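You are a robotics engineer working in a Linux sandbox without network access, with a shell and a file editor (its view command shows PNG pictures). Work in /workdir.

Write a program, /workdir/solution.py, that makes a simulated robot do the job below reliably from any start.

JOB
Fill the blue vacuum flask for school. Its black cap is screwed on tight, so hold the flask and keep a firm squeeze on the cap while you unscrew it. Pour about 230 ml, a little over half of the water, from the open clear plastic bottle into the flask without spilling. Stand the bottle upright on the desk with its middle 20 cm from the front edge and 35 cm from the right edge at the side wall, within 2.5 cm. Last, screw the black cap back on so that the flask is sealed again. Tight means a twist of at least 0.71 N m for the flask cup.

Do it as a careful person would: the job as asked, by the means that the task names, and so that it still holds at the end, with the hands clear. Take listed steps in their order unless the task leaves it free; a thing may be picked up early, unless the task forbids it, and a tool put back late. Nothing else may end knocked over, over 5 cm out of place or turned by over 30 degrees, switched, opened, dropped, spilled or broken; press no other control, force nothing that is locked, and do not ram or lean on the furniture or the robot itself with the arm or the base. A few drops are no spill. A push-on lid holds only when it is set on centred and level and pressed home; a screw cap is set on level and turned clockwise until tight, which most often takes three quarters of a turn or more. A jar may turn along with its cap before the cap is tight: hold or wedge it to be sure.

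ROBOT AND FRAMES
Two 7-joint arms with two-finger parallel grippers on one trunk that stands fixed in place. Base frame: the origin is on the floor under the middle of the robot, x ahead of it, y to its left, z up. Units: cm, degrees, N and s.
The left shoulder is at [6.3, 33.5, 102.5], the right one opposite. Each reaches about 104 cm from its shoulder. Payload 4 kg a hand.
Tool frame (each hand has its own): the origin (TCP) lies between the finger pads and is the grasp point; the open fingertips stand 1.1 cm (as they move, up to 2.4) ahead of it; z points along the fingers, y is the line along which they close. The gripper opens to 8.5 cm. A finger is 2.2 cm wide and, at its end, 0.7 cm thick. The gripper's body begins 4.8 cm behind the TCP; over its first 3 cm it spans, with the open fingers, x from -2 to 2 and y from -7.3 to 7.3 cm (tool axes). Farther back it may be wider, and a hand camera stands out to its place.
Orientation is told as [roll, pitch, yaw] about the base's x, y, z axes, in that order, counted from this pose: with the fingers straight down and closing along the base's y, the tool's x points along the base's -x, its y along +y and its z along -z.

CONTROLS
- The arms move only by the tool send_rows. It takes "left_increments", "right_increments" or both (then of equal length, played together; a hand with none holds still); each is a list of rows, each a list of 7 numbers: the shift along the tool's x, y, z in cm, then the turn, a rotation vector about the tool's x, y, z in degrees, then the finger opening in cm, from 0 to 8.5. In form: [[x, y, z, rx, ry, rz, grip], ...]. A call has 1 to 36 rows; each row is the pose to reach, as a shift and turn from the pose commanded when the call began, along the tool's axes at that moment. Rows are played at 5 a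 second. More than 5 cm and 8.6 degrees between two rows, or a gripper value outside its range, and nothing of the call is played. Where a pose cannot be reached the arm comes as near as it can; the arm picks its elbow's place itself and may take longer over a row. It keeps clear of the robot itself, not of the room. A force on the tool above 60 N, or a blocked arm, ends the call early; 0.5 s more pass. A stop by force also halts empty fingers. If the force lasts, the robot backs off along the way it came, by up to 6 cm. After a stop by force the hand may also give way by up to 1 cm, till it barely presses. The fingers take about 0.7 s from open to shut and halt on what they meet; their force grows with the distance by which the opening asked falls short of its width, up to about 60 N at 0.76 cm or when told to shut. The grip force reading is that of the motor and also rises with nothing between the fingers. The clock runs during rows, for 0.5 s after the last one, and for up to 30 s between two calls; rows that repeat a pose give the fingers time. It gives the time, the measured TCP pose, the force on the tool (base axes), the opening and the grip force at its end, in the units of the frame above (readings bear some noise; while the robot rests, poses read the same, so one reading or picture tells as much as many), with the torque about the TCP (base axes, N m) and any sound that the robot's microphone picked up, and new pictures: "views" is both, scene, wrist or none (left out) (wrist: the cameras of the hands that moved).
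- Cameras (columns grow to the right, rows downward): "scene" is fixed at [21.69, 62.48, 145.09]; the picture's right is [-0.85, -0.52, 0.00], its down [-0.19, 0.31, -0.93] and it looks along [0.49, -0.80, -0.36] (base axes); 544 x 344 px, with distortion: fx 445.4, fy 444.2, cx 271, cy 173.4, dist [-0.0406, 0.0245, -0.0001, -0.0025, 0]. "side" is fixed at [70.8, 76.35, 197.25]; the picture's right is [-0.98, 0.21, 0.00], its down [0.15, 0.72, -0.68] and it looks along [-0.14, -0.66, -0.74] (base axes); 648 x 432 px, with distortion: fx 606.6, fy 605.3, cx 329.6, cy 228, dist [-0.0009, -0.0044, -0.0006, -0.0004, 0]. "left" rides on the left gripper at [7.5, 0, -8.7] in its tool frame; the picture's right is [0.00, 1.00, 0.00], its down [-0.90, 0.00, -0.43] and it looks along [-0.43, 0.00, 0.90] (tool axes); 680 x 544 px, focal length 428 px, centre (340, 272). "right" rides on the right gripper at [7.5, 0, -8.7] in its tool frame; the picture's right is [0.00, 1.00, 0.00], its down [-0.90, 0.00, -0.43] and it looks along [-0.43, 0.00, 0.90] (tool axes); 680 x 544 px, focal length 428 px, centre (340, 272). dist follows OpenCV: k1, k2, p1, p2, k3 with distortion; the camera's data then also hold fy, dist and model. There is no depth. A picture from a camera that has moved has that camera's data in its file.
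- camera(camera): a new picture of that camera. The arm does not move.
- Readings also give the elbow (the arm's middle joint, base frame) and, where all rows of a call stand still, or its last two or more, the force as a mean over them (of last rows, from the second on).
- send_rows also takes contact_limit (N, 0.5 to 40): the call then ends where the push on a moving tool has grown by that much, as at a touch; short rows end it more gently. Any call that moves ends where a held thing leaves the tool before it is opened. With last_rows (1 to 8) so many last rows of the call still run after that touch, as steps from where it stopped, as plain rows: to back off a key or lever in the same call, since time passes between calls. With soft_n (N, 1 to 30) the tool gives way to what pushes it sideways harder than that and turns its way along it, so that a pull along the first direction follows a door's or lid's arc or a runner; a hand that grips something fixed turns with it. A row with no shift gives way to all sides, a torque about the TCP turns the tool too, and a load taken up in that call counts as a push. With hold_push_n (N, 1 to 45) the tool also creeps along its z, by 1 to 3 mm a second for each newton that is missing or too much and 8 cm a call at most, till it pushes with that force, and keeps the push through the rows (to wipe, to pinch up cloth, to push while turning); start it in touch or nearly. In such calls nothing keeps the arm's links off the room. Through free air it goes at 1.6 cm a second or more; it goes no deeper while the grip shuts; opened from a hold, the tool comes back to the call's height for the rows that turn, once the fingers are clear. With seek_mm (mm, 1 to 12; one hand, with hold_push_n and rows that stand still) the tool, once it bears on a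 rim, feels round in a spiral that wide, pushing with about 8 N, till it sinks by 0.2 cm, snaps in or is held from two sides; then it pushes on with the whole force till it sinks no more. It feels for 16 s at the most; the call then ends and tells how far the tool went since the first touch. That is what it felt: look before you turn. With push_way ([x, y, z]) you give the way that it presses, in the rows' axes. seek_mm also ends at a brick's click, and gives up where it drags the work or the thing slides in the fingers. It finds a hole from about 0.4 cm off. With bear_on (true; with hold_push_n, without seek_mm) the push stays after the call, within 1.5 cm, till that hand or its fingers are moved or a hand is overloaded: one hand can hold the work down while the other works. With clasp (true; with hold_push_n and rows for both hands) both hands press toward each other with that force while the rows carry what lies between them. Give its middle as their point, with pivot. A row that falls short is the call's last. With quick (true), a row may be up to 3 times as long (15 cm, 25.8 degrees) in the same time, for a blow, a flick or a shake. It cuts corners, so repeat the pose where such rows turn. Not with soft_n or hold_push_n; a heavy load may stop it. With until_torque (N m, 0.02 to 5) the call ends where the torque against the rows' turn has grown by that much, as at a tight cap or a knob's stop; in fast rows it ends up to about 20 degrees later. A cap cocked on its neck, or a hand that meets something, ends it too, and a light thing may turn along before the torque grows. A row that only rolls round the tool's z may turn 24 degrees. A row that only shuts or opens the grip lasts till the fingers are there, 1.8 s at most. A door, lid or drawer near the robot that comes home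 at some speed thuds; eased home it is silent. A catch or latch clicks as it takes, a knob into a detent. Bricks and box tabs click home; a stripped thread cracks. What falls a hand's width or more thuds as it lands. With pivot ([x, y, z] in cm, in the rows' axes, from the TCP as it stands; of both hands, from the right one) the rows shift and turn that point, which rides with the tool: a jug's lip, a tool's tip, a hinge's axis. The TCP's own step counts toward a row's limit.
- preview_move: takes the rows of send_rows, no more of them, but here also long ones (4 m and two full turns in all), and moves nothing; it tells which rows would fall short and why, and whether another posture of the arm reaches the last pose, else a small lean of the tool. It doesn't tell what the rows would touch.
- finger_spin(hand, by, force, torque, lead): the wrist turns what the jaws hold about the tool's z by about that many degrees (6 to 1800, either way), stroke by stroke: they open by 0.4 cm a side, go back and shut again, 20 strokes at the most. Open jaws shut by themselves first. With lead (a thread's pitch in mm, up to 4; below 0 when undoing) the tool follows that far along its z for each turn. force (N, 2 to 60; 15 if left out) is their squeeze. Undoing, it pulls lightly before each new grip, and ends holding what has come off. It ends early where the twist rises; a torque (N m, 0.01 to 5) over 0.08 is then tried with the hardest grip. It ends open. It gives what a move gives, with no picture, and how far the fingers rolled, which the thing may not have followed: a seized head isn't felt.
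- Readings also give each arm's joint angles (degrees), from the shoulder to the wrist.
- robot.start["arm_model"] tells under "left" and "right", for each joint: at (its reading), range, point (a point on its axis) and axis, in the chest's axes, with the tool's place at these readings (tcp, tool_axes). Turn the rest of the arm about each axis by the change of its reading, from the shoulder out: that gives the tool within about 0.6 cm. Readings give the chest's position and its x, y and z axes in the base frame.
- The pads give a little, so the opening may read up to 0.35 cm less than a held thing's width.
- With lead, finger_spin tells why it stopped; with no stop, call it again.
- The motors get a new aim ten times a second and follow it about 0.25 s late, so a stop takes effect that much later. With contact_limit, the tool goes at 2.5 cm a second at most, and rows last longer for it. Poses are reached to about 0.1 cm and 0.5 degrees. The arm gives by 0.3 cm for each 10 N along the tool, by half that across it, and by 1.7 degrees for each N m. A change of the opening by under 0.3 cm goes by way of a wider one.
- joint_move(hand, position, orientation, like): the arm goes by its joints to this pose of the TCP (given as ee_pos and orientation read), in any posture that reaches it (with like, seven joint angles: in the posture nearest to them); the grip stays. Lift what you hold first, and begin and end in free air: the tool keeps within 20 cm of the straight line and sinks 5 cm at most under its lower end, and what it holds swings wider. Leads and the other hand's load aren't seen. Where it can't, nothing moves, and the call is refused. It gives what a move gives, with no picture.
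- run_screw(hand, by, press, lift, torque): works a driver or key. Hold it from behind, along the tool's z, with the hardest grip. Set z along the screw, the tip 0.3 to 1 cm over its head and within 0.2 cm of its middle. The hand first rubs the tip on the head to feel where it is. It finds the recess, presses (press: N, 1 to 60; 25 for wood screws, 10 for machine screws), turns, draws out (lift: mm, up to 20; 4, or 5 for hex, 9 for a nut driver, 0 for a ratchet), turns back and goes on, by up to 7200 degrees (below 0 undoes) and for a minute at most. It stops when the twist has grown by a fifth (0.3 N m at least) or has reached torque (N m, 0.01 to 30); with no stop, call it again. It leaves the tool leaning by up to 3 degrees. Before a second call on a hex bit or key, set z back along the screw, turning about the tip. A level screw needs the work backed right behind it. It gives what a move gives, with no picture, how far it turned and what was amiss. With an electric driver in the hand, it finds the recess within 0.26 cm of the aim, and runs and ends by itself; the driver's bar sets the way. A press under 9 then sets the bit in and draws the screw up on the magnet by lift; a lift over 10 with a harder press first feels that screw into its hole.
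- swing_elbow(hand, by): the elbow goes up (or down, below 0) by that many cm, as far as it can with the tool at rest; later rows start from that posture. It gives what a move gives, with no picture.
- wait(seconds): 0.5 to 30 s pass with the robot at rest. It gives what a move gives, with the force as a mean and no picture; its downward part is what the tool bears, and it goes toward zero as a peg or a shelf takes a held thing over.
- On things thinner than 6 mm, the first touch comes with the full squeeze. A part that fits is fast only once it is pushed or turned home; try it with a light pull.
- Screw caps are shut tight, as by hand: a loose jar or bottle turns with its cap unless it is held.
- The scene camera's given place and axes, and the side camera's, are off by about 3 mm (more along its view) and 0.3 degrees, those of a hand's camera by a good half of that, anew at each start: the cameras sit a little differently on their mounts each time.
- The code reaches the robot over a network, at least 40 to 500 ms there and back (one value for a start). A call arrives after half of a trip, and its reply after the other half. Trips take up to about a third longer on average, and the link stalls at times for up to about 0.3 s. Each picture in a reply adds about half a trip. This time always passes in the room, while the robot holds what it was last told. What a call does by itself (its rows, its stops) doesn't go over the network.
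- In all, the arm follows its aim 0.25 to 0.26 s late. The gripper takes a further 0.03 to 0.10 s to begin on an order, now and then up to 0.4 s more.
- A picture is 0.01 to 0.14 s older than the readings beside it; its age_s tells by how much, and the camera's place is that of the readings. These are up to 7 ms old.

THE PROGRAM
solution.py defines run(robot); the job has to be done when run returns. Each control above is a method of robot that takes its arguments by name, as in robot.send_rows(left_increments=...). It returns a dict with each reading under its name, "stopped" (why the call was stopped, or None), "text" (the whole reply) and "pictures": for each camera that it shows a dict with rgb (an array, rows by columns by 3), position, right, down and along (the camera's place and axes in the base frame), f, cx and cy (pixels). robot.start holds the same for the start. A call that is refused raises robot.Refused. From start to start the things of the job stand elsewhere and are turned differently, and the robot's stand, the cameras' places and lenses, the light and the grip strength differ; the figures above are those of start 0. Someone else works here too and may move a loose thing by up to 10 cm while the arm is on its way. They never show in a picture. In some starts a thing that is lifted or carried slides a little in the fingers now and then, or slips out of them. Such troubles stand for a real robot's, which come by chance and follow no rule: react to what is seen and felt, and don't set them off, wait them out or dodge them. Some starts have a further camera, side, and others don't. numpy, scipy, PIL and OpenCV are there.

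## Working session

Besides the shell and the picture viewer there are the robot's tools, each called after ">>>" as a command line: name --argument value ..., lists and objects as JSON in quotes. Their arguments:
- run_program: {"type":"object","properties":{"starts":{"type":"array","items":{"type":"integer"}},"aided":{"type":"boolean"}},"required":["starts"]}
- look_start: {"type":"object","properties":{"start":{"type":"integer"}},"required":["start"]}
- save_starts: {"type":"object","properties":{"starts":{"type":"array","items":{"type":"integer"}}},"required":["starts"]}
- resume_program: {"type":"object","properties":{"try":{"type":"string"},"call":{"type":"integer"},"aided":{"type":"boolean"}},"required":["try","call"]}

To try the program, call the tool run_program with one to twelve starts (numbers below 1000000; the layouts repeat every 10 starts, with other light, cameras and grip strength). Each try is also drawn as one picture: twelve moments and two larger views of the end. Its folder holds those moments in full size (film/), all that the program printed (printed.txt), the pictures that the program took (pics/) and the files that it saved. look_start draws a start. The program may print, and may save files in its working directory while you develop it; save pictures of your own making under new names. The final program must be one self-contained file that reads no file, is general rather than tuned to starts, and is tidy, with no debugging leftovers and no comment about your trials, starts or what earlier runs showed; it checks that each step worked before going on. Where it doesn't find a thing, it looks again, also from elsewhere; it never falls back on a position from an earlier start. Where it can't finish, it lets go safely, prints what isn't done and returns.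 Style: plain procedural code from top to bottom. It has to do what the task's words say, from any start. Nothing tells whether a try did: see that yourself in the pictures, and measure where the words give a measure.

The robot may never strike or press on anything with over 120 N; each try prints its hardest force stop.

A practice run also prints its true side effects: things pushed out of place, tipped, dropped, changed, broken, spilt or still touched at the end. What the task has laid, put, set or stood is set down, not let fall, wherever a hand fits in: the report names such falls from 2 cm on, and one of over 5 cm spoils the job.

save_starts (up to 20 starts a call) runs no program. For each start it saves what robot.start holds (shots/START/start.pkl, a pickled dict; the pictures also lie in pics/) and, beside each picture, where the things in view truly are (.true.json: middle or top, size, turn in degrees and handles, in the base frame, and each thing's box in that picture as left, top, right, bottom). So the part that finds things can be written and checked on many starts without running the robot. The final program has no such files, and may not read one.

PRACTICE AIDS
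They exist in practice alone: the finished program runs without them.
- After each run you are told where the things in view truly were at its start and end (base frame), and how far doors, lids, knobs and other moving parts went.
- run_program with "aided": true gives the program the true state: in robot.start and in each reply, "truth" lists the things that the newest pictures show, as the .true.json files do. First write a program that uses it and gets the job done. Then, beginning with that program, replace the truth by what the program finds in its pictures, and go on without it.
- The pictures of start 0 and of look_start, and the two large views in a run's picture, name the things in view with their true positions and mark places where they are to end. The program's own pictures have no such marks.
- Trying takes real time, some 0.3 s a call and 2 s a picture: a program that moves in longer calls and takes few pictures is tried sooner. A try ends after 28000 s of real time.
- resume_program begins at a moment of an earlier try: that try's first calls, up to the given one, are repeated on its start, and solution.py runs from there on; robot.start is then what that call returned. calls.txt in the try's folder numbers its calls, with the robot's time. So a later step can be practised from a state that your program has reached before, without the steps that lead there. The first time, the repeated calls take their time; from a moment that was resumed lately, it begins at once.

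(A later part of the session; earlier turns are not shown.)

```bash
cd /workdir && cat src/c_plan.py src/e_see.py
```

```text
# ---------------------------------------------------------------- planning
# A bundle is a dict of arrays with one row for each way of doing a step that is still in the running.

def on_desk(job, xy):
    """Distances from the desk's front edge and from its right edge."""
    return (np.asarray(xy)[..., :2] - job['corner']) @ job['desk_axes'].T


def from_desk(job, depth, across):
    return job['corner'] + np.stack(np.broadcast_arrays(depth, across), -1) @ job['desk_axes']


def gap_to_prism(sideways, above):
    return np.hypot(np.maximum(sideways, 0), np.maximum(above, 0)) + np.minimum(np.maximum(sideways, above), 0)


def gap_between(balls, others):
    a, b = balls[..., :3], others[..., :3]
    square = (a * a).sum(-1)[..., None] + (b * b).sum(-1)[..., None, :] - 2 * a @ np.swapaxes(b, -1, -2)
    return (np.sqrt(np.maximum(square, 0)) - balls[..., 3:] - others[..., None, :, 3]).min((-1, -2))


def gap_to_room(job, balls, skip=()):
    """How far each set of balls stays from the desk, the wall, the mast and the things."""
    xy, height = balls[..., :2], balls[..., 2] - DESK_Z
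    depth, across = np.moveaxis(on_desk(job, xy), -1, 0)
    gaps = [across - 3.0, norm(xy - MAST_XY) - MAST_RADIUS, gap_to_prism(DESK_FREE_DEPTH - depth, height - CLUTTER_HEIGHT)]
    if 'desk' not in skip:
        gaps.append(height + 1.5)
    for name, place in job['things'].items():
        if name not in skip:
            distance = norm(xy - place)
            gaps += [gap_to_prism(distance - radius, height - top) for radius, top in BULK[name]]
    return (np.min(gaps, 0) - balls[..., 3]).min(-1)


def joint_room(arm, joints):
    """The joints' distance from their limits, on the scale of a gap in cm."""
    low = np.maximum(arm['range'][:, 0], [-180, -180, -180, 14, -180, -180, -180])
    return np.minimum(joints - low, arm['range'][:, 1] - joints).min(-1) / 3


def rows_of(bundle, index):
    return {name: values[index] for name, values in bundle.items()}


def redraw(job, bundle, count, **ranges):
    """Multiplies the more promising ways and gives each new values drawn from the ranges."""
    size = len(bundle['cost'])
    if size:
        weight = 1 / (3 + bundle['cost'] - bundle['cost'].min())
        bundle = rows_of(bundle, job['dice'].choice(size, count, p=weight / weight.sum()))
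    return {**bundle, **{name: job['dice'].uniform(low, high, count if size else 0) for name, (low, high) in ranges.items()}}


def fresh_bundle(job, hand, count):
    """Ways for one hand while the other stays where it is."""
    other = arm_balls(job['arms'][OTHER[hand]], joints_now(job, OTHER[hand]))
    return {'cost': np.zeros(count), 'other': np.repeat(other, count, 0)}


def enter(job, hand, bundle, pose):
    """Starts each way at its pose in some posture, if the arm gets there freely from where it is."""
    arm, count = job['arms'][hand], len(pose)
    joints = postures(hand, pose, job['dice'].uniform(-50, 50, count), job['dice'].random(count) < 0.3)
    joints, short = follow(arm, joints, pose)
    bundle = rows_of({**bundle, 'pose': pose, 'joints': joints, 'posture': joints}, (short < 1) & (joint_room(arm, joints) > 2))
    return check_swing(job, hand, bundle)


def check_swing(job, hand, bundle):
    """Keeps the ways whose last posture and the arm's present one are freely joined by a swing of the joints."""
    arm, now, joints = job['arms'][hand], joints_now(job, hand), bundle['joints']
    start, end, room = chain(arm, now)[0], bundle['pose'][:, :3], 9.0
    for share in np.linspace(0.1, 1, 10):
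        posture = now + (joints - now) * share
        balls, tcp = arm_balls(arm, posture), chain(arm, posture)[0]
        room = np.minimum(room, np.min([gap_to_room(job, balls), gap_between(balls, bundle['other']),
                                        19 - norm(tcp - start - (end - start) * share),
                                        tcp[:, 2] - np.minimum(start[:, 2], end[:, 2]) + 5], 0))
    cost = bundle['cost'] + np.maximum(5 - room, 0) ** 2 + np.abs(joints - now).max(-1) / 60
    return rows_of({**bundle, 'cost': cost}, room > 1.5)


def extend(job, hand, bundle, poses, skip=(), load=None, load_skip=()):
    """Carries each way on through the poses; drops those that come too near anything and prices the rest."""
    if not len(bundle['cost']):
        return bundle
    arm, joints, at = job['arms'][hand], bundle['joints'], bundle['pose']
    room, rush = np.full(len(joints), 9.0), np.zeros(len(joints))
    for key in poses:
        for pose in between(at, key, 5.0, 14.0):
            moved, short = follow(arm, joints, pose)
            rush = np.maximum(rush, np.abs(moved - joints).max(-1))
            joints = moved
            balls = arm_balls(arm, joints)
            gaps = [room, gap_to_room(job, balls, (*skip, load)), gap_between(balls, bundle['other']) - 0.5,
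                    joint_room(arm, joints), np.where(short < 2.5, 9, 0)]
            if load:
                balls = load_balls(load, pose)
                gaps += [gap_to_room(job, balls, (*load_skip, load, 'desk')), gap_between(balls, bundle['other'])]
            room = np.min(gaps, 0)
        at = key
    cost = bundle['cost'] + np.maximum(5 - room, 0) ** 2 + np.maximum(rush - 20, 0) / 2
    return rows_of({**bundle, 'pose': at, 'joints': joints, 'cost': cost}, (room > job['least_gap']) & (rush < 45))


def best_way(bundles):
    """The cheapest way over both hands, as one row with its hand; None if there is none."""
    ways = [{**rows_of(b, np.argmin(b['cost'])), 'hand': hand} for hand, b in bundles.items() if len(b['cost'])]
    return min(ways, key=lambda way: way['cost'], default=None)


def side_grasp(xy, z, yaw, pitch, look_pitch):
    """Entry, standoff and grasp for taking an upright thing from the side."""
    grasp = pose_at(xy, z, yaw, pitch)
    return changed(backed(grasp), z=TRAVEL_Z, pitch=look_pitch), backed(grasp), grasp


def hold_poses(flask, way):
    return side_grasp(flask, DESK_Z + way['hold_height'], way['hold_yaw'], way['hold_pitch'], way['hold_look'])


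def cap_poses(flask, way):
    """Entry, standoff and grasp for the cap on the flask, at the anticlockwise end of a stroke."""
    grasp = pose_at(flask, DESK_Z + CAP_SEAT + CAP_GRIP_HEIGHT, way['cap_yaw'], way['cap_pitch'])
    return changed(backed(grasp), z=TRAVEL_Z), backed(grasp), grasp


def spot_pose(spot, way):
    return pose_at(spot, DESK_Z + CAP_GRIP_HEIGHT, way['spot_yaw'], way['cap_pitch'])


def plan_hold(job, holder, count):
    flask = job['things']['flask']
    ways = redraw(job, fresh_bundle(job, holder, 1), count, hold_yaw=(-100, 100), hold_pitch=(4, 24),
                  hold_height=(8, 12), hold_look=(18, 40))
    ways = enter(job, holder, ways, hold_poses(flask, ways)[0])
    ways = extend(job, holder, ways, hold_poses(flask, ways)[1:2])
    ways = extend(job, holder, ways, hold_poses(flask, ways)[2:], skip=['flask'])
    if len(ways['cost']):
        ways['hold_posture'], ways['other'] = ways['posture'], arm_balls(job['arms'][holder], ways['joints'])
    return ways


def plan_cap(job, hand, count):
    """Ways for one hand to turn the cap and move it between flask and desk while the other holds the flask."""
    flask = job['things']['flask']
    ways = redraw(job, plan_hold(job, OTHER[hand], count), 2 * count, cap_yaw=(-70, 130), cap_pitch=(36, 80), stroke=(45, 100))
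    if not len(ways['cost']):
        return ways
    ways['cost'] = ways['cost'] + 400 / ways['stroke']
    ways = enter(job, hand, ways, cap_poses(flask, ways)[0])
    _, near, grasp = cap_poses(flask, ways)
    swung = changed(grasp, yaw=ways['cap_yaw'] - ways['stroke'])
    ways = extend(job, hand, ways, [near, grasp, swung, grasp, changed(grasp, z=CAP_CARRY_Z)], skip=['flask'])
    ways = redraw(job, ways, 4 * count, spot_yaw=(-100, 100), spot_bearing=(0, 360), spot_distance=(12, 30))
    if 'cap' in job['things']:
        ways['spot'] = np.tile(job['things']['cap'], (len(ways['cost']), 1))
    else:
        ways['spot'] = flask + heading(ways['spot_bearing']) * ways['spot_distance'][:, None]
        ways = rows_of(ways, spot_room(job, ways['spot']) > 2)
        ways['cost'] = ways['cost'] + np.maximum(6 - spot_room(job, ways['spot']), 0) + ways['spot_distance'] / 6
    ways['cost'] = ways['cost'] + np.abs(ways['spot_yaw'] - ways['cap_yaw']) / 40
    ways = rows_of(ways, np.argsort(ways['cost'])[:count])
    down = spot_pose(ways['spot'], ways)
    ways = extend(job, hand, ways, [changed(down, z=CAP_CARRY_Z), down], load='cap', load_skip=['flask'])
    near = backed(spot_pose(ways['spot'], ways))
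    return check_swing(job, hand, extend(job, hand, ways, [near, changed(near, z=TRAVEL_Z)], skip=['cap']))


def spot_room(job, spots):
    """How much room the cap would have at these places on the desk."""
    depth, across = np.moveaxis(on_desk(job, spots), -1, 0)
    balls = np.concatenate([spots, np.tile([DESK_Z + 4, 5.0], (len(spots), 1))], -1)[:, None]
    return np.min([depth - 6, across - 20, gap_to_room(job, balls, ['desk']), norm(spots - job['goal']) - 12,
                   norm(spots - job['things']['bottle']) - 10], 0)


def bottle_poses(bottle, way):
    return side_grasp(bottle, DESK_Z + BOTTLE_GRIP_HEIGHT, way['bottle_yaw'], way['bottle_pitch'], way['bottle_look'])


def goal_poses(goal, way):
    return side_grasp(goal, DESK_Z + BOTTLE_GRIP_HEIGHT, way['goal_yaw'], way['bottle_pitch'], way['bottle_look'])


def pour_pose(flask, way, tilt, mouth=(BOTTLE_HEIGHT - BOTTLE_GRIP_HEIGHT) * UP):
    """The pose that tilts the bottle with its lip over the flask; mouth is given from the TCP in the load's axes."""
    side = np.sign(way['pour_side'])
    aside = np.interp(tilt, [0, 25, 50, 65], [13.5, 7.5, 2.5, 0.8])
    height = np.interp(tilt, [0, 50, 65, 78], [4.5, 4.5, 3.0, 2.0])
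    lip = flask - heading(way['pour_yaw'] + 90 * side) * aside
    pose = pose_at(lip, DESK_Z + FLASK_RIM + height, way['pour_yaw'], way['bottle_pitch'], -side * tilt)
    lip_from_tcp = np.array(mouth) + np.multiply.outer(side, [0, LIP_RADIUS, 0])
    return shifted(pose, -(load_axes(pose) @ lip_from_tcp[..., None])[..., 0])


def carry_poses(start, end, lift, bow):
    """Up, across in a bow and down again."""
    z = np.maximum(np.maximum(start[..., 2], end[..., 2]), DESK_Z + BOTTLE_GRIP_HEIGHT + lift)
    way = (end - start)[..., :2]
    middle = shifted((start + end) / 2, unit(way)[..., ::-1] * [-1, 1] * np.asarray(bow)[..., None])
    return [changed(start, z=z), changed(middle, z=z), changed(end, z=z), end]


def carry_cost(start, end, lift, bow):
    return (norm((end - start)[..., :2]) + np.abs(bow) + np.abs(end - start)[..., 3] / 2) / 15 + lift / 4


def plan_bottle(job, hand, count, pouring):
    """Ways for one hand to take the bottle, pour if that is still to do, and stand it at the goal."""
    flask, bottle, goal = job['things']['flask'], job['things']['bottle'], job['goal']
    ways = redraw(job, fresh_bundle(job, hand, 1), count, bottle_yaw=(-100, 100), bottle_pitch=(0, 14), bottle_look=(18, 40))
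    ways = enter(job, hand, ways, bottle_poses(bottle, ways)[0])
    ways = extend(job, hand, ways, bottle_poses(bottle, ways)[1:2])
    ways = extend(job, hand, ways, bottle_poses(bottle, ways)[2:], skip=['bottle'])
    if pouring:
        ways = redraw(job, ways, 2 * count, pour_yaw=(-70, 70), pour_side=(-1, 1), lift_in=(5, 32), bow_in=(-16, 16))
        ways['pour_yaw'] = ways['pour_yaw'] + ways['bottle_yaw']
        ways['cost'] = ways['cost'] + carry_cost(ways['pose'], pour_pose(flask, ways, 0), ways['lift_in'], ways['bow_in'])
        ways = extend(job, hand, ways, carry_poses(ways['pose'], pour_pose(flask, ways, 0), ways['lift_in'], ways['bow_in']), load='bottle')
        ways = extend(job, hand, ways, [pour_pose(flask, ways, tilt) for tilt in (25, 50, 75, 100, 75, 50, 25, 0)],
                      skip=['flask'], load='bottle', load_skip=['flask'])
    ways = redraw(job, ways, 2 * count, goal_yaw=(-70, 70), lift_out=(5, 32), bow_out=(-16, 16))
    ways['goal_yaw'] = ways['goal_yaw'] + ways['pose'][:, 3]
    stand = goal_poses(goal, ways)[2]
    ways['cost'] = ways['cost'] + carry_cost(ways['pose'], stand, ways['lift_out'], ways['bow_out'])
    ways = extend(job, hand, ways, carry_poses(ways['pose'], stand, ways['lift_out'], ways['bow_out']), load='bottle')
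    return check_swing(job, hand, extend(job, hand, ways, goal_poses(goal, ways)[1::-1], skip=['bottle']))


def plan(job, what, planner, *details):
    """The best way by either hand, searching more widely and accepting narrower gaps only when needed."""
    found = []
    for count, gap, good_enough in ((400, 1.2, 22), (900, 1.0, 55), (2000, 0.3, np.inf)):
        job['least_gap'] = gap
        way = best_way({hand: planner(job, hand, count, *details) for hand in SIDE})
        found += [way] if way else []
        if found and min(way['cost'] for way in found) < good_enough:
            way = min(found, key=lambda way: way['cost'])
            job['worker'] = way['hand']
            return way
    raise Stuck(f'there is no free way to {what}')


# ---------------------------------------------------------------- seeing

def view_of(picture):
    """A hand camera's picture as colour maps, blank where the fingers are."""
    red, green, blue = np.moveaxis(cv2.GaussianBlur(picture['rgb'].astype(np.float32), (0, 0), 0.7), -1, 0)
    fingers = cv2.fillConvexPoly(np.zeros(red.shape, np.uint8), FINGER_AREA, 1)
    blank = np.where(fingers | fingers[:, ::-1], np.nan, 0).astype(np.float32)
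    return {'at': np.array(picture['position']), 'axes': np.array([picture['right'], picture['down'], picture['along']]),
            'f': picture['f'], 'centre': np.array([picture['cx'], picture['cy']]) - 0.5,
            'blue': (blue - red) / (blue + red + 20) + blank,
            'yellow': (np.minimum(red, 1.3 * green) - blue) / (red + blue + 20) + blank,
            'cream': (green - blue) / (green + blue + 20) + blank,
            'dark': -np.log(np.maximum(np.maximum(red, green), blue) + 12) + blank}


def project(view, points):
    local = (points - view['at']) @ view['axes'].T
    return view['centre'] + view['f'] * local[..., :2] / np.maximum(local[..., 2:], 0.5)


def sample(image, pixels):
    return map_coordinates(image, [pixels[..., 1], pixels[..., 0]], order=1, cval=np.nan)


def mean_seen(values, axis, least=0.5):
    """The mean of what is in view, or NaN where less than that share is."""
    seen = np.isfinite(values)
    return np.where(seen.mean(axis) >= least, np.nansum(values, axis) / np.maximum(seen.sum(axis), 1), np.nan)


def circle(height, radius, count=24):
    return np.column_stack([radius * heading(np.arange(count) * 360 / count), np.full(count, height)])


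def at_height(xy, height=0.0):
    xy = np.asarray(xy, float)
    return np.concatenate([xy, np.full((*xy.shape[:-1], 1), DESK_Z + height)], -1)


def line_scores(views, starts, ends, across, widths):
    """For each view, the median brightness change across lines on the desk top, between offsets on either side."""
    points = at_height(starts[:, None] + (ends - starts)[:, None] * np.linspace(0, 1, 60)[:, None])
    step = np.pad(across, ((0, 0), (0, 1)))[:, None]
    scores = []
    for view in views:
        change = sum(weight * sample(view['dark'], project(view, points + offset * step)) for offset, weight in widths)
        change = np.sort(change, -1)
        seen = np.isfinite(change).sum(-1)
        scores.append(np.where(seen >= 12, change[np.arange(len(change)), seen // 2], np.nan))
    return np.array(scores)


def find_desk(views):
    """The desk's front right corner and its axes, or None."""
    depth, angle = (grid.ravel() for grid in np.meshgrid(np.arange(36, 72, 0.2), np.arange(-10, 10.1, 0.25)))
    inward, along = heading(angle), heading(angle + 90)
    middle = inward * depth[:, None]
    steps = line_scores(views, middle - 45 * along, middle + 65 * along, inward,
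                        [(-0.25, 0.5), (-0.7, 0.5), (0.25, -0.5), (0.7, -0.5)])
    front = np.argmax(np.nansum(np.clip(steps, -0.4, 0.4), 0))
    inward, along, middle = inward[front], along[front], middle[front]
    corners = middle + np.arange(-80, -36, 0.1)[:, None] * along
    seams = line_scores(views, corners + inward, corners + 30 * inward, np.tile(along, (len(corners), 1)),
                        [(0.0, 1.0), (0.9, -0.5), (-0.9, -0.5)])
    seam = np.nansum(np.abs(seams), 0)
    if np.nansum(steps[:, front]) < 0.3 or seam.max() < 5 * np.median(seam[seam > 0]):
        return None
    return corners[np.argmax(seam)] - SEAM_WIDTH * along, np.array([inward, along])


def likeness(name, view, places):
    """How much each place on the desk looks like the thing, from about 0 to 1."""
    def look(image, offsets):
        return sample(image, project(view, at_height(places)[:, None] + offsets))

    def contrast(image, inside, outside):
        return mean_seen(look(image, inside), -1) - mean_seen(look(image, outside), -1, 0.3)

    def beyond_usual(colour, span):
        return np.clip((view[colour] - np.nanmedian(view[colour])) / span, -0.3, 1)

    def blue_stripe(radius, heights):
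        facing = at_height(radius * unit(view['at'][:2] - places), -DESK_Z)[:, None]
        stripe = facing + np.concatenate([circle(height, 0.9, 3) for height in heights])
        return mean_seen(look(np.clip((view['blue'] - 0.18) / 0.1, 0, 1), stripe), -1)

    if name == 'flask':
        return blue_stripe(3.0, (1.5, 5, 9, 13, 17)) - 0.3 * np.nan_to_num(blue_stripe(4.8, (0,)))
    if name == 'neck':
        return blue_stripe(2.5, (21.5, 22.5, 23.5))
    if name == 'mug':
        return contrast(beyond_usual('cream', 0.05), np.concatenate([circle(9.0, 3.3, 12), circle(3.0, 3.0, 12)]), circle(5.0, 8.5))
    if name == 'cap':
        inside = np.concatenate([circle(3.3, 2.6, 8), circle(3.3, 1.2, 4)])
        dark = np.clip(beyond_usual('dark', 0.6), 0, 1)
        return mean_seen(look(dark, inside), -1) - 1.3 * mean_seen(look(dark, circle(3.0, 7.0)), -1, 0.3)
    yellow = beyond_usual('yellow', 0.22)
    if name == 'lid':
        return contrast(yellow, circle(1.0, 0.8, 8), circle(1.0, 2.8, 8))
    ring = look(np.maximum(yellow, cv2.dilate(np.nan_to_num(yellow), np.ones((5, 5)))), circle(RING_HEIGHT, 1.45, 12))
    around = look(np.maximum(yellow, 0), np.concatenate([circle(RING_HEIGHT, 2.8, 12), circle(RING_HEIGHT, 0.3, 6)]))
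    return mean_seen(ring, -1) - 1.5 * mean_seen(around, -1)


def search_desk(job, name, views):
    """Where on the free part of the desk the views agree best on a thing, or None."""
    step = 0.5 if name in ('bottle', 'lid') else 1.0
    places = from_desk(job, *np.meshgrid(np.arange(1, DESK_FREE_DEPTH + 3, step), np.arange(2, DESK_WIDTH, step))).reshape(-1, 2)
    if name == 'cap':
        places = places[np.min([norm(places - job['things'][other]) for other in ('flask', 'mug') if other in job['things']], 0) > 6]
    votes = np.array([likeness(name, view, places) for view in views])
    mean = np.nansum(votes, 0) / np.maximum(np.isfinite(votes).sum(0), 2)
    score = (mean + np.sort(np.nan_to_num(votes), 0)[-2]) / 2
    return places[np.argmax(score)] if score.max() > (0.5 if name == 'cap' else 0.33) else None


def silhouette(view, outline, foot, axes, count=150):
    """Points along the edge of a round, convex thing as the view shows it, and the edge's outward normals."""
    points = foot + np.concatenate([circle(height, radius, 72) for height, radius in outline]) @ axes.T
    pixels = project(view, points)
    hull = cv2.convexHull(pixels.astype(np.float32), returnPoints=False)[:, 0]
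    hull = np.append(hull, hull[0])
    sides = np.diff(pixels[hull], axis=0)
    lengths = np.concatenate([[0], np.cumsum(norm(sides))])
    stations = (np.arange(count) + 0.5) * lengths[-1] / count
    edge = np.column_stack([np.interp(stations, lengths, points[hull, k]) for k in range(3)])
    return edge, unit(sides[np.searchsorted(lengths, stations) - 1])[:, ::-1] * [1, -1]


def edge_misses(view, name, foot, axes, reach):
    """For points on a thing's expected edge: how a shift of the thing moves them across the edge, how far off the
    edge seen within reach is (both in cm at the thing), and how clear it is (0 to 1)."""
    slopes, misses, clearness = [], [], []
    for outline, colour, sign in EDGES[name]:
        points, normals = silhouette(view, outline, foot, axes)
        pixels = project(view, points)
        keep = np.isfinite(sample(view[colour], pixels))
        if name == 'flask':
            cover = project(view, silhouette(view, CAP_OUTLINE, foot + (CAP_SEAT - 0.6) * UP, axes)[0]).astype(np.float32)
            keep &= [cv2.pointPolygonTest(cover, tuple(pixel), True) < -3 for pixel in pixels]
        points, normals, pixels = points[keep], normals[keep], pixels[keep]
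        scale = view['f'] / np.maximum((points - view['at']) @ view['axes'][2], 1)
        offsets = np.maximum(reach * scale, 3)[:, None] * np.linspace(-1, 1, 61)
        line = pixels[:, None] + offsets[..., None] * normals[:, None]
        steps = sum(sample(view[colour], line - d * normals[:, None]) - sample(view[colour], line + d * normals[:, None])
                    for d in (0.8, 1.8)) / 2
        steps = np.nan_to_num(steps * sign if sign else np.abs(steps))
        best = np.argmax(steps * (1 - 0.5 * np.linspace(-1, 1, 61) ** 2), -1)[:, None]
        moved = np.stack([project(view, points + 0.01 * e) - pixels for e in np.eye(3)], -1) / 0.01
        slopes.append((normals[..., None] * moved).sum(1) / scale[:, None])
        misses.append(np.take_along_axis(offsets, best, 1)[:, 0] / scale)
        clearness.append(np.clip(np.take_along_axis(steps, best, 1)[:, 0] / CLEAR_STEP[colour] - 0.5, 0, 1))
    return np.concatenate(slopes), np.concatenate(misses), np.concatenate(clearness)


def fit_edges(name, views, foot, axes=np.eye(3), reach=2.0, free=2):
    """Shifts a thing (on the level, or in all 3 ways) till its outline lies on the edges in the views.
    Gives its foot and, for each view, the share of its outline that was found there."""
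    foot = np.array(foot, float)
    for width in reach * np.array([1, 1, 0.6, 0.35, 0.2, 0.15]):
        slopes, misses, clearness = (np.concatenate(part) for part in zip(*(edge_misses(view, name, foot, axes, width) for view in views)))
        slopes, shift = slopes[:, :free], np.zeros(free)
        for spread in (1, 0.5, 0.25, 0.15, 0.15):
            weight = clearness / (1 + ((misses - slopes @ shift) / max(spread * width, 0.04)) ** 2) ** 2
            shift = np.linalg.solve((slopes.T * weight) @ slopes + 0.05 * np.eye(free), (slopes.T * weight) @ misses)
        foot[:free] += shift
    shares = []
    for view in views:
        _, misses, clearness = edge_misses(view, name, foot, axes, 0.5)
        close = np.abs(misses) < 0.1 + 0.004 * norm(foot - view['at'])
        shares.append(np.mean(clearness * close) if len(misses) > 20 else np.nan)
    return foot, np.array(shares)


def find_ring(view, expected, radius=RING_RADIUS):
    """The middle of the bottle's ring from its place and width in a close view; None if it is not near the expected point."""
    yellow = np.nan_to_num(view['yellow'] - np.nanmedian(view['yellow'])) > 0.22
    _, labels, boxes, _ = cv2.connectedComponentsWithStats(yellow.astype(np.uint8))
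    rings = []
    for label in 1 + np.flatnonzero(boxes[1:, cv2.CC_STAT_WIDTH] > 40):
        rows, columns = np.nonzero(labels == label)
        width = np.ptp(columns) + 1
        ends = np.array([[columns.min() - 0.5, rows[columns < columns.min() + 0.03 * width].mean()],
                         [columns.max() + 0.5, rows[columns > columns.max() - 0.03 * width].mean()]])
        rays = unit(np.column_stack([(ends - view['centre']) / view['f'], np.ones(2)]) @ view['axes'])
        if 0.09 < len(rows) / width ** 2 < 0.3:
            rings.append(view['at'] + unit(rays.sum(0)) * 2 * radius / norm(rays[0] - rays[1]))
    return min((ring for ring in rings if norm(ring - expected) < 2.8), key=lambda ring: norm(ring - expected), default=None)
```

```bash
cd /workdir && cat src/d_move.py
```

```text
# ---------------------------------------------------------------- moving

def reading(job, hand, name):
    return np.array(job['reading'][f'{hand}_{name}'], float)


def joints_now(job, hand):
    return reading(job, hand, 'joint angles')[None]


def tool_now(job, hand):
    turn = Rotation.from_euler('xyz', reading(job, hand, 'orientation'), degrees=True)
    return reading(job, hand, 'ee_pos'), turn.as_matrix() @ DOWNWARD_TOOL


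def angle_between(axes, others):
    return np.degrees(Rotation.from_matrix(axes.T @ others).magnitude())


def play(job, hand, poses, grips=None, **options):
    """Plays poses as rows, with one finger opening each if given; tells why it was stopped, or None."""
    grips = [job['grip'][hand]] * len(poses) if grips is None else grips
    for first in range(0, len(poses), 32):
        part, (place, axes) = poses[first:first + 32], job['aim'][hand]
        rows = np.array([[*(pose[:3] - place) @ axes, *Rotation.from_matrix(axes.T @ tool_axes(pose)).as_rotvec(degrees=True), opening]
                         for pose, opening in zip(part, grips[first:])])
        lead_in = int(max(norm(rows[0, :3]) / 4.8, norm(rows[0, 3:6]) / 8.4)) + 1
        rows = [rows[0] * ([k / lead_in] * 6 + [1]) for k in range(1, lead_in)] + list(rows)
        try:
            job['reading'] = job['robot'].send_rows(**{f'{hand}_increments': [row.tolist() for row in rows]}, **options)
        except job['robot'].Refused as refusal:
            raise Setback(f'the {hand} arm cannot move so: {refusal}')
        job['pose'][hand], job['grip'][hand] = part[-1], rows[-1][-1]
        job['aim'][hand] = part[-1][:3], tool_axes(part[-1])
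        if job['reading']['stopped']:
            take_stock(job, hand, part)
            return job['reading']['stopped']
    return None


def take_stock(job, hand, poses):
    """After a stop, the robot counts on from where its hands are."""
    job['aim'] = {side: tool_now(job, side) for side in SIDE}
    place, axes = job['aim'][hand]
    nearest = min(poses, key=lambda pose: norm(pose[:3] - place) + angle_between(tool_axes(pose), axes) / 2)
    job['pose'][hand] = np.concatenate([place, nearest[3:]])


def path(start, keys, cm, deg):
    return [pose for before, key in zip([start, *keys], keys) for pose in between(before, key, cm, deg)]


def move(job, hand, keys, cm=3.5, deg=7.5):
    """Goes through free air along the key poses and checks that the hand got there."""
    poses = path(job['pose'][hand], keys, cm, deg)
    stopped = play(job, hand, poses)
    if stopped:
        raise Setback(f'the {hand} hand was stopped: {stopped}')
    place, axes = tool_now(job, hand)
    if norm(place - poses[-1][:3]) > 1.0 or angle_between(axes, tool_axes(poses[-1])) > 4:
        take_stock(job, hand, poses)
        raise Setback(f'the {hand} hand fell short of its aim')


def swing(job, hand, pose, posture):
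    """Takes an empty hand to a pose and posture by its joints."""
    turn = Rotation.from_matrix(tool_axes(pose) @ DOWNWARD_TOOL).as_euler('xyz', degrees=True)
    try:
        job['reading'] = job['robot'].joint_move(hand=hand, position=pose[:3].tolist(), orientation=turn.tolist(), like=posture.tolist())
    except job['robot'].Refused as refusal:
        raise Setback(f'the {hand} arm cannot swing there: {refusal}')
    job['pose'][hand], job['aim'][hand] = pose, (pose[:3], tool_axes(pose))
    if job['reading']['stopped']:
        job['aim'] = {side: tool_now(job, side) for side in SIDE}
        job['pose'][hand] = pose_of(*job['aim'][hand])
        raise Setback(f'the {hand} arm was stopped: {job["reading"]["stopped"]}')
    if np.abs(joints_now(job, hand) - posture).max() > 40:
        raise Setback(f'the {hand} arm took another posture than planned')


def pose_of(place, axes):
    yaw, tilt, pitch = Rotation.from_matrix(axes @ LEVEL_TOOL.T).as_euler('ZXY', degrees=True)
    return pose_at(place[:2], place[2], yaw, pitch, tilt)


def rest_pose(hand):
    return pose_at([40.0, 30.0 * SIDE[hand]], TRAVEL_Z + 7, -6.0 * SIDE[hand], 42.0)


def rest(job, hand):
    pose = rest_pose(hand)
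    posture = postures(hand, pose[None], np.zeros(1), False)[0]
    try:
        swing(job, hand, pose, posture)
    except Setback:
        move(job, hand, [changed(job['pose'][hand], x=pose[0], y=pose[1], z=pose[2])])
        swing(job, hand, pose, posture)


def set_fingers(job, hand, opening):
    """Opens or shuts the fingers and gives the gap between them."""
    play(job, hand, [job['pose'][hand]] * 2, [opening] * 2)
    return reading(job, hand, 'finger_gap')


def holds(job, hand, name):
    return job['grip'][hand] == SHUT and abs(reading(job, hand, 'finger_gap') - GRIP_WIDTH[name]) < 0.7


def grip(job, hand, name):
    set_fingers(job, hand, SHUT)
    if not holds(job, hand, name):
        raise Setback(f'the fingers did not close on the {name}')


def feel(job, hand, keys, cm):
    """Goes along the key poses, stays at the last, and gives the force on the hand there."""
    poses = path(job['pose'][hand], keys, cm, 5.0)
    stopped = play(job, hand, poses + poses[-1:] * 3)
    if stopped:
        raise Setback(f'the {hand} hand was stopped: {stopped}')
    return reading(job, hand, 'mean force')


def weigh(job, hand, seconds):
    job['reading'] = job['robot'].wait(seconds=seconds)
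    return -reading(job, hand, 'mean force')[2]


def lower(job, hand, z):
    """Lowers the hand towards a height till it feels a touch; tells whether it did."""
    start = job['pose'][hand]
    return bool(play(job, hand, between(start, changed(start, z=z), 0.5, 5.0), contact_limit=4))


def carry(job, hand, keys):
    """Carries the thing in the hand along the key poses and notes the way back."""
    for key in keys:
        job['way_back'][hand].insert(0, job['pose'][hand])
        move(job, hand, [key], cm=2.5, deg=6)


def set_down(job, hand, keys):
    """Carries the thing in the hand along the key poses, stands it on the desk at the last and lets go."""
    name, now, stand = job['load'][hand], job['pose'][hand], keys[-1]
    move(job, hand, [changed(now, z=max(now[2], keys[0][2])), *keys[:-1], shifted(stand, 3.5 * UP)], cm=2.5, deg=6)
    if not lower(job, hand, stand[2] - 2.0) or not holds(job, hand, name):
        raise Setback(f'the {name} did not come to stand on the desk')
    set_fingers(job, hand, OPEN)
    del job['load'][hand]
    near = backed(changed(stand, z=max(stand[2], job['pose'][hand][2])))
    job['exit'][hand] = [near, changed(near, z=TRAVEL_Z)]


def withdraw(job, hand):
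    """Stands down what the hand still carries, lets go, backs out the way that is noted and brings the arm to rest."""
    if hand in job['load'] and holds(job, hand, job['load'][hand]):
        try:
            set_down(job, hand, job['way_back'][hand])
        except Setback:
            if holds(job, hand, job['load'][hand]):
                lower(job, hand, DESK_Z + CAP_GRIP_HEIGHT - 2.0)
    job['load'].pop(hand, None)
    if job['grip'][hand] != OPEN:
        set_fingers(job, hand, OPEN)
    now = job['pose'][hand]
    keys = job['exit'].pop(hand, None) or [changed(now, z=max(now[2], TRAVEL_Z))]
    if norm(now[:3] - rest_pose(hand)[:3]) > 0.5:
        move(job, hand, keys[:1], cm=2)
        move(job, hand, keys[1:] or keys)
        rest(job, hand)


def clear_hands(job):
    for hand in (job['worker'], OTHER[job['worker']]):
        withdraw(job, hand)


def look(job, hand):
    return view_of(job['robot'].camera(camera=hand)['pictures'][hand])
```

```bash
cd /workdir && cat src/f_job.py
```

```text
# ---------------------------------------------------------------- the steps

def find_things(job, views):
    """Notes where the things stand and whether the cap is on; gives the names of those that are needed but not found."""
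    job['things'], missing = {}, []
    for name in ('mug', 'lid', 'flask', 'bottle', 'cap'):
        if name == 'cap' and (missing or job['cap_on']):
            break
        place = search_desk(job, name, views)
        if place is not None and name in GRIP_WIDTH:
            foot, shares = fit_edges(name, views, at_height(place))
            place = foot[:2] if (shares > 0.5).any() else None
        if place is not None:
            job['things'][name] = place
        elif name in GRIP_WIDTH:
            missing.append(name)
        if place is not None and name == 'flask':
            job['cap_on'] = not mean_seen(np.array([likeness('neck', view, place[None])[0] for view in views]), 0, 0.1) > 0.65
    return missing


def survey(job):
    """Looks over the desk with both hands, from more places if need be, and notes where everything is."""
    first = {'left': [(43, 9, 0, 44), (42, 50, -4, 44)], 'right': [(43, -9, 0, 44)]}
    further = {'left': [(50, 46, 15, 48), (36, 20, 0, 55), (52, 12, 0, 42)], 'right': [(50, -28, -8, 48), (36, -20, 0, 55), (52, -4, 0, 42)]}
    views, missing = [look(job, hand) for hand in SIDE], ['desk']
    for stations in (first, further):
        for hand in SIDE:
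            for x, y, yaw, pitch in stations[hand]:
                move(job, hand, [pose_at([x, y], TRAVEL_Z + 7, yaw, pitch)], cm=4.5)
                views.append(look(job, hand))
            move(job, hand, [rest_pose(hand)], cm=4.5)
        desk = None if 'goal' in job else find_desk(views)
        if desk is not None:
            job['corner'], job['desk_axes'] = desk
            job['goal'] = from_desk(job, GOAL_FROM_FRONT, GOAL_FROM_RIGHT)
        if 'goal' in job:
            missing = find_things(job, views)
        if not missing:
            return
    raise Setback('not found: ' + ', '.join(missing))


def recheck(job, hand, name, views):
    """Takes one more picture and corrects the thing's place; fails if it is not about where it was."""
    views.append(look(job, hand))
    place = job['things'][name]
    if name == 'bottle' and len(views) > 1:
        found = find_ring(views[-1], at_height(place, RING_HEIGHT))
    else:
        foot, shares = fit_edges(name, views, at_height(place), reach=1.5)
        found = foot if shares[-1] > 0.4 else None
    if found is None or norm(found[:2] - place) > 2.0:
        raise Setback(f'the {name} is no longer where it was')
    job['things'][name] = found[:2]


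def approach(job, hand, name, poses_for, way, posture):
    """Brings the open fingers round an upright thing, looking at it again on the way."""
    views = []
    swing(job, hand, poses_for(job['things'][name], way)[0], posture)
    recheck(job, hand, name, views)
    entry, near, _ = poses_for(job['things'][name], way)
    job['exit'][hand] = [entry]
    move(job, hand, [near])
    recheck(job, hand, name, views)
    entry, near, grasp = poses_for(job['things'][name], way)
    move(job, hand, [near])
    job['exit'][hand] = [near, entry]
    move(job, hand, [grasp], cm=1.5)
    return views


def hold_flask(job, way):
    holder = OTHER[way['hand']]
    approach(job, holder, 'flask', hold_poses, way, way['hold_posture'])
    grip(job, holder, 'flask')
    place, axes = tool_now(job, holder)
    job['things']['flask'] = job['things']['flask'] - axes[:2, 1] * ((job['things']['flask'] - place[:2]) @ axes[:2, 1])


def regrip(job, hand, pose):
    """Lets go of the cap, swings round it to the pose and grips it again."""
    now = job['pose'][hand]
    poses = [now, *between(now, pose, 1.0, 8.2), pose, pose]
    stopped = play(job, hand, poses, [OPEN] * (len(poses) - 1) + [SHUT])
    if stopped or not holds(job, hand, 'cap'):
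        raise Setback('the fingers did not close on the cap')


def take(job, hand, name, way_back):
    """Notes that the hand carries a thing from now on, and the way to a place where it can stand."""
    job['load'][hand], job['way_back'][hand] = name, way_back
    job['exit'].pop(hand, None)


def way_to_spot(spot, way):
    down = spot_pose(spot, way)
    return [changed(down, z=CAP_CARRY_Z), down]


def open_flask(job):
    """Holds the flask, unscrews the cap stroke by stroke and stands it on the desk."""
    way = plan(job, 'unscrew the cap', plan_cap)
    hand = way['hand']
    hold_flask(job, way)
    entry, near, grasp = cap_poses(job['things']['flask'], way)
    swing(job, hand, entry, way['posture'])
    move(job, hand, [near])
    job['exit'][hand] = [near, entry]
    move(job, hand, [grasp], cm=1.5)
    job['exit'][hand] = [grasp, near, entry]
    turned = 0
    while True:
        regrip(job, hand, changed(grasp, yaw=grasp[3] - way['stroke']))
        rise = THREAD_PITCH * way['stroke'] / 360 if turned < 400 else 0
        grasp = shifted(grasp, rise * UP)
        if play(job, hand, between(job['pose'][hand], grasp, 1.0, 7.0 if turned else 4.0)):
            raise Setback('the cap does not turn')
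        turned += way['stroke']
        if turned > 250 and feel(job, hand, [shifted(grasp, 0.6 * UP)], 0.6)[2] > -2.5:
            if feel(job, hand, [shifted(grasp, 1.5 * UP)], 0.5)[2] > -4:
                break
        if turned > 1000:
            raise Setback('the cap does not come off')
        if turned > 250:
            play(job, hand, [grasp])
    print(f'The cap is off after {turned:.0f} degrees.')
    take(job, hand, 'cap', way_to_spot(way['spot'], way))
    move(job, hand, [changed(grasp, z=CAP_CARRY_Z)], cm=1.2)
    set_down(job, hand, way_to_spot(way['spot'], way))


def mouth_in_hand(job, hand, view):
    """Where the bottle's mouth is from the TCP, in the load's axes, as the hand's view shows its ring."""
    axes, tcp = load_axes(job['pose'][hand]), tool_now(job, hand)[0]
    ring = find_ring(view, tcp + (RING_HEIGHT - BOTTLE_GRIP_HEIGHT) * axes[:, 2], RING_RADIUS * SQUEEZED_SHARE)
    if ring is None:
        raise Setback('the bottle does not sit in the hand as it should')
    return (ring - tcp) @ axes + (BOTTLE_HEIGHT - RING_HEIGHT) * UP


def tilt_bottle(job, way, tilt, step):
    """Tilts the bottle about its lip, by so many degrees a row."""
    hand = way['hand']
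    start = abs(job['pose'][hand][5])
    tilts = np.linspace(start, tilt, int(abs(tilt - start) / step) + 2)[1:]
    stopped = play(job, hand, [pour_pose(job['things']['flask'], way, angle, job['mouth']) for angle in tilts])
    if stopped:
        raise Setback(f'the {hand} hand was stopped: {stopped}')


def aim_lip(job, way):
    """Looks at the bottle's ring and the flask's rim, and brings the lip over the opening."""
    hand, flask = way['hand'], job['things']['flask']
    view = look(job, hand)
    neck, share = fit_edges('neck', [view], at_height(flask), reach=0.8)
    if not share[0] > 0.3 or norm(neck[:2] - flask) > 1.2:
        raise Setback('the flask is no longer where it was')
    job['things']['flask'], job['mouth'] = neck[:2], mouth_in_hand(job, hand, view)
    move(job, hand, [pour_pose(neck[:2], way, READY_TILT, job['mouth'])], cm=1)


def tilt_that_keeps(weight):
    return BRIM_TILT + (BRIM_WEIGHT - weight) / WEIGHT_PER_DEGREE


def pour(job, way):
    """Tilts the bottle over the flask till its loss of weight is the water asked for, and rights it again."""
    hand = way['hand']
    job['mouth'] = mouth_in_hand(job, hand, look(job, hand))
    try:
        tilt_bottle(job, way, READY_TILT, 6)
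        weight = weigh(job, hand, 6)
        full = weight + job['poured'] / ML_PER_NEWTON
        tilt = tilt_that_keeps(full - POUR_ML / ML_PER_NEWTON) - 1.3
        for _ in range(3):
            aim_lip(job, way)
            tilt_bottle(job, way, min(tilt_that_keeps(weight) - 1.5, tilt), 3)
            tilt_bottle(job, way, tilt, 0.3)
            for _ in range(8):
                job['poured'] = (full - weigh(job, hand, 1.8)) * ML_PER_NEWTON
                missing = POUR_ML - job['poured'] - RUN_ON_ML
                if missing < 0 or tilt >= MOST_TILT:
                    break
                tilt = min(tilt + np.clip(missing / 40, 0.25, 2.0), MOST_TILT)
                tilt_bottle(job, way, tilt, 0.4)
            tilt_bottle(job, way, READY_TILT, 5)
            weight = weigh(job, hand, 5)
            job['poured'] = (full - weight) * ML_PER_NEWTON
            if job['poured'] > POUR_ML - POUR_SHORTFALL:
                print(f'{job["poured"]:.0f} ml are in the flask.')
                return
        raise Setback('too little water has come out')
    finally:
        tilt_bottle(job, way, 0, 7)


def move_bottle(job):
    """Takes the bottle, pours if that is still to do, and stands it at the goal."""
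    pouring = job['poured'] <= POUR_ML - POUR_SHORTFALL
    way = plan(job, 'handle the bottle', plan_bottle, pouring)
    hand = way['hand']
    recheck(job, hand, 'bottle', approach(job, hand, 'bottle', bottle_poses, way, way['posture']))
    move(job, hand, [bottle_poses(job['things']['bottle'], way)[2]], cm=1)
    grip(job, hand, 'bottle')
    take(job, hand, 'bottle', [job['pose'][hand]])
    if pouring:
        carry(job, hand, carry_poses(job['pose'][hand], pour_pose(job['things']['flask'], way, 0), way['lift_in'], way['bow_in']))
        pour(job, way)
    entry, _, stand = goal_poses(job['goal'], way)
    carry(job, hand, carry_poses(job['pose'][hand], stand, way['lift_out'], way['bow_out'])[:-1])
    set_down(job, hand, [stand])
    job['exit'][hand][1] = entry


def seat_cap(job, hand, home):
    """Slips the cap over the neck, shifting it towards wherever it bears on the rim; gives the pose that did it."""
    hover = shifted(home, (FLASK_RIM - CAP_SEAT + 0.6) * UP)
    for _ in range(9):
        move(job, hand, [hover], cm=1.0)
        hover_aim = shifted(hover, 0.6 * (hover[:2] - tool_now(job, hand)[0][:2]))
        force = feel(job, hand, [hover_aim, shifted(hover_aim, -1.35 * UP)], 0.45)
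        if force[2] < 2.0:
            lower(job, hand, home[2] - 0.6)
            force = reading(job, hand, 'force')
        if not holds(job, hand, 'cap'):
            raise Setback('the cap has left the hand')
        if job['pose'][hand][2] < home[2] + 1.2:
            return job['pose'][hand]
        torque, depth = reading(job, hand, 'torque'), CAP_GRIP_HEIGHT / 100
        bearing = np.array([-torque[1] - depth * force[0], torque[0] - depth * force[1]])
        move(job, hand, [changed(job['pose'][hand], z=hover[2])], cm=1.0)
        hover = shifted(hover, 0.22 * unit(bearing))
    raise Setback('the cap does not slip over the neck')


def screw_tight(job, hand, start, stroke):
    """Turns the cap clockwise under a light push, stroke by stroke, till the twist shows that it is tight."""
    turned, snug, twist = 0, False, 0.0
    while turned < 1000:
        pressed = shifted(start, -0.2 * UP)
        end = changed(shifted(pressed, -THREAD_PITCH * stroke / 360 * UP), yaw=start[3] - stroke)
        if not snug:
            snug = bool(play(job, hand, [pressed, *between(pressed, end, 1.0, 4.0)], until_torque=0.4))
        firm_steps = 0
        while snug and job['pose'][hand][3] > end[3] + 3:
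            now = job['pose'][hand]
            play(job, hand, [changed(now, yaw=now[3] - 2.0)] * 2)
            twist = reading(job, hand, 'torque')[2]
            firm_steps += twist >= LEAST_SEAL_TORQUE
            if twist >= SEAL_TORQUE or firm_steps > 8:
                return turned + start[3] - now[3], twist
        turned += stroke
        regrip(job, hand, start)
    raise Setback('the cap does not get tight')


def fetch_cap(job, way, over):
    """Takes the cap from the desk to the pose over the flask; gives how far its middle lies from the TCP."""
    hand, down = way['hand'], spot_pose(job['things']['cap'], way)
    move(job, hand, [changed(backed(down, 5), z=CAP_CARRY_Z), backed(down)])
    recheck(job, hand, 'cap', [])
    down = spot_pose(job['things']['cap'], way)
    move(job, hand, [backed(down), down], cm=1.5)
    job['exit'][hand] = [backed(down), changed(backed(down), z=TRAVEL_Z)]
    grip(job, hand, 'cap')
    take(job, hand, 'cap', way_to_spot(job['things']['cap'], way))
    move(job, hand, [changed(down, z=CAP_CARRY_Z), over], cm=2.5, deg=6)
    view, expected = look(job, hand), tool_now(job, hand)[0] - CAP_GRIP_HEIGHT * UP
    foot, share = fit_edges('cap', [view], expected, reach=1.0, free=3)
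    if not share[0] > 0.35 or norm(foot - expected) > 0.9:
        raise Setback('the cap has slid in the fingers')
    return (fit_edges('cap', [view], expected, reach=0.6)[0] - expected)[:2]


def seal_flask(job):
    """Holds the flask, fetches the cap, sets it on level and screws it tight."""
    way = plan(job, 'screw the cap on', plan_cap)
    hand = way['hand']
    hold_flask(job, way)
    entry, near, grasp = cap_poses(job['things']['flask'], way)
    swing(job, hand, entry, way['posture'])
    over = changed(grasp, z=CAP_CARRY_Z)
    move(job, hand, [over])
    neck, share = fit_edges('neck', [look(job, hand)], at_height(job['things']['flask']), reach=0.8)
    if not share[0] > 0.3:
        raise Setback('the neck of the flask is not where it should be')
    grasp = seat_cap(job, hand, cap_poses(neck[:2] - fetch_cap(job, way, over), way)[2])
    del job['load'][hand]
    job['exit'][hand] = [grasp, near, entry]
    turned, twist = screw_tight(job, hand, grasp, way['stroke'])
    if turned < LEAST_SEAL_TURN:
        raise Setback('the cap got tight too soon to be on straight')
    job['sealed'] = True
    print(f'The cap is tight after {turned:.0f} degrees, with {twist:.2f} N m.')


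def still_to_do(job):
    """What is left, as (words, step) pairs in their order."""
    dry = job['poured'] <= POUR_ML - POUR_SHORTFALL
    placed = 'bottle' in job['things'] and norm(job['things']['bottle'] - job['goal']) < GOAL_TOLERANCE
    sealed = job['sealed'] and job['cap_on']
    steps = [(job['cap_on'] and not sealed, 'unscrew the cap', open_flask), (dry, 'pour the water', move_bottle),
             (not placed, 'stand the bottle at its place', move_bottle), (not sealed, 'screw the cap on', seal_flask)]
    return [(words, step) for needed, words, step in steps if needed]


def run(robot):
    job = {'robot': robot, 'reading': robot.start, 'arms': read_arms(robot.start), 'dice': np.random.default_rng(0),
           'worker': 'left', 'grip': dict.fromkeys(SIDE, OPEN), 'exit': {}, 'load': {}, 'way_back': {},
           'things': {}, 'cap_on': True, 'poured': 0.0, 'sealed': False}
    job['aim'] = {hand: tool_now(job, hand) for hand in SIDE}
    job['pose'] = {hand: pose_of(*job['aim'][hand]) for hand in SIDE}
    for _ in range(MOST_ROUNDS):
        try:
            clear_hands(job)
            survey(job)
            steps = still_to_do(job)
            if not steps:
                print('The job is done.')
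                return
            steps[0][1](job)
        except Setback as setback:
            print(f'Setback: {setback}.')
        except Stuck as reason:
            print(f'Giving up: {reason}.')
            break
    try:
        clear_hands(job)
    except Setback as setback:
        print(f'The hands are not clear: {setback}.')
    print('Not done: ' + (', '.join(words for words, _ in still_to_do(job)) or 'the last look') + '.')
```

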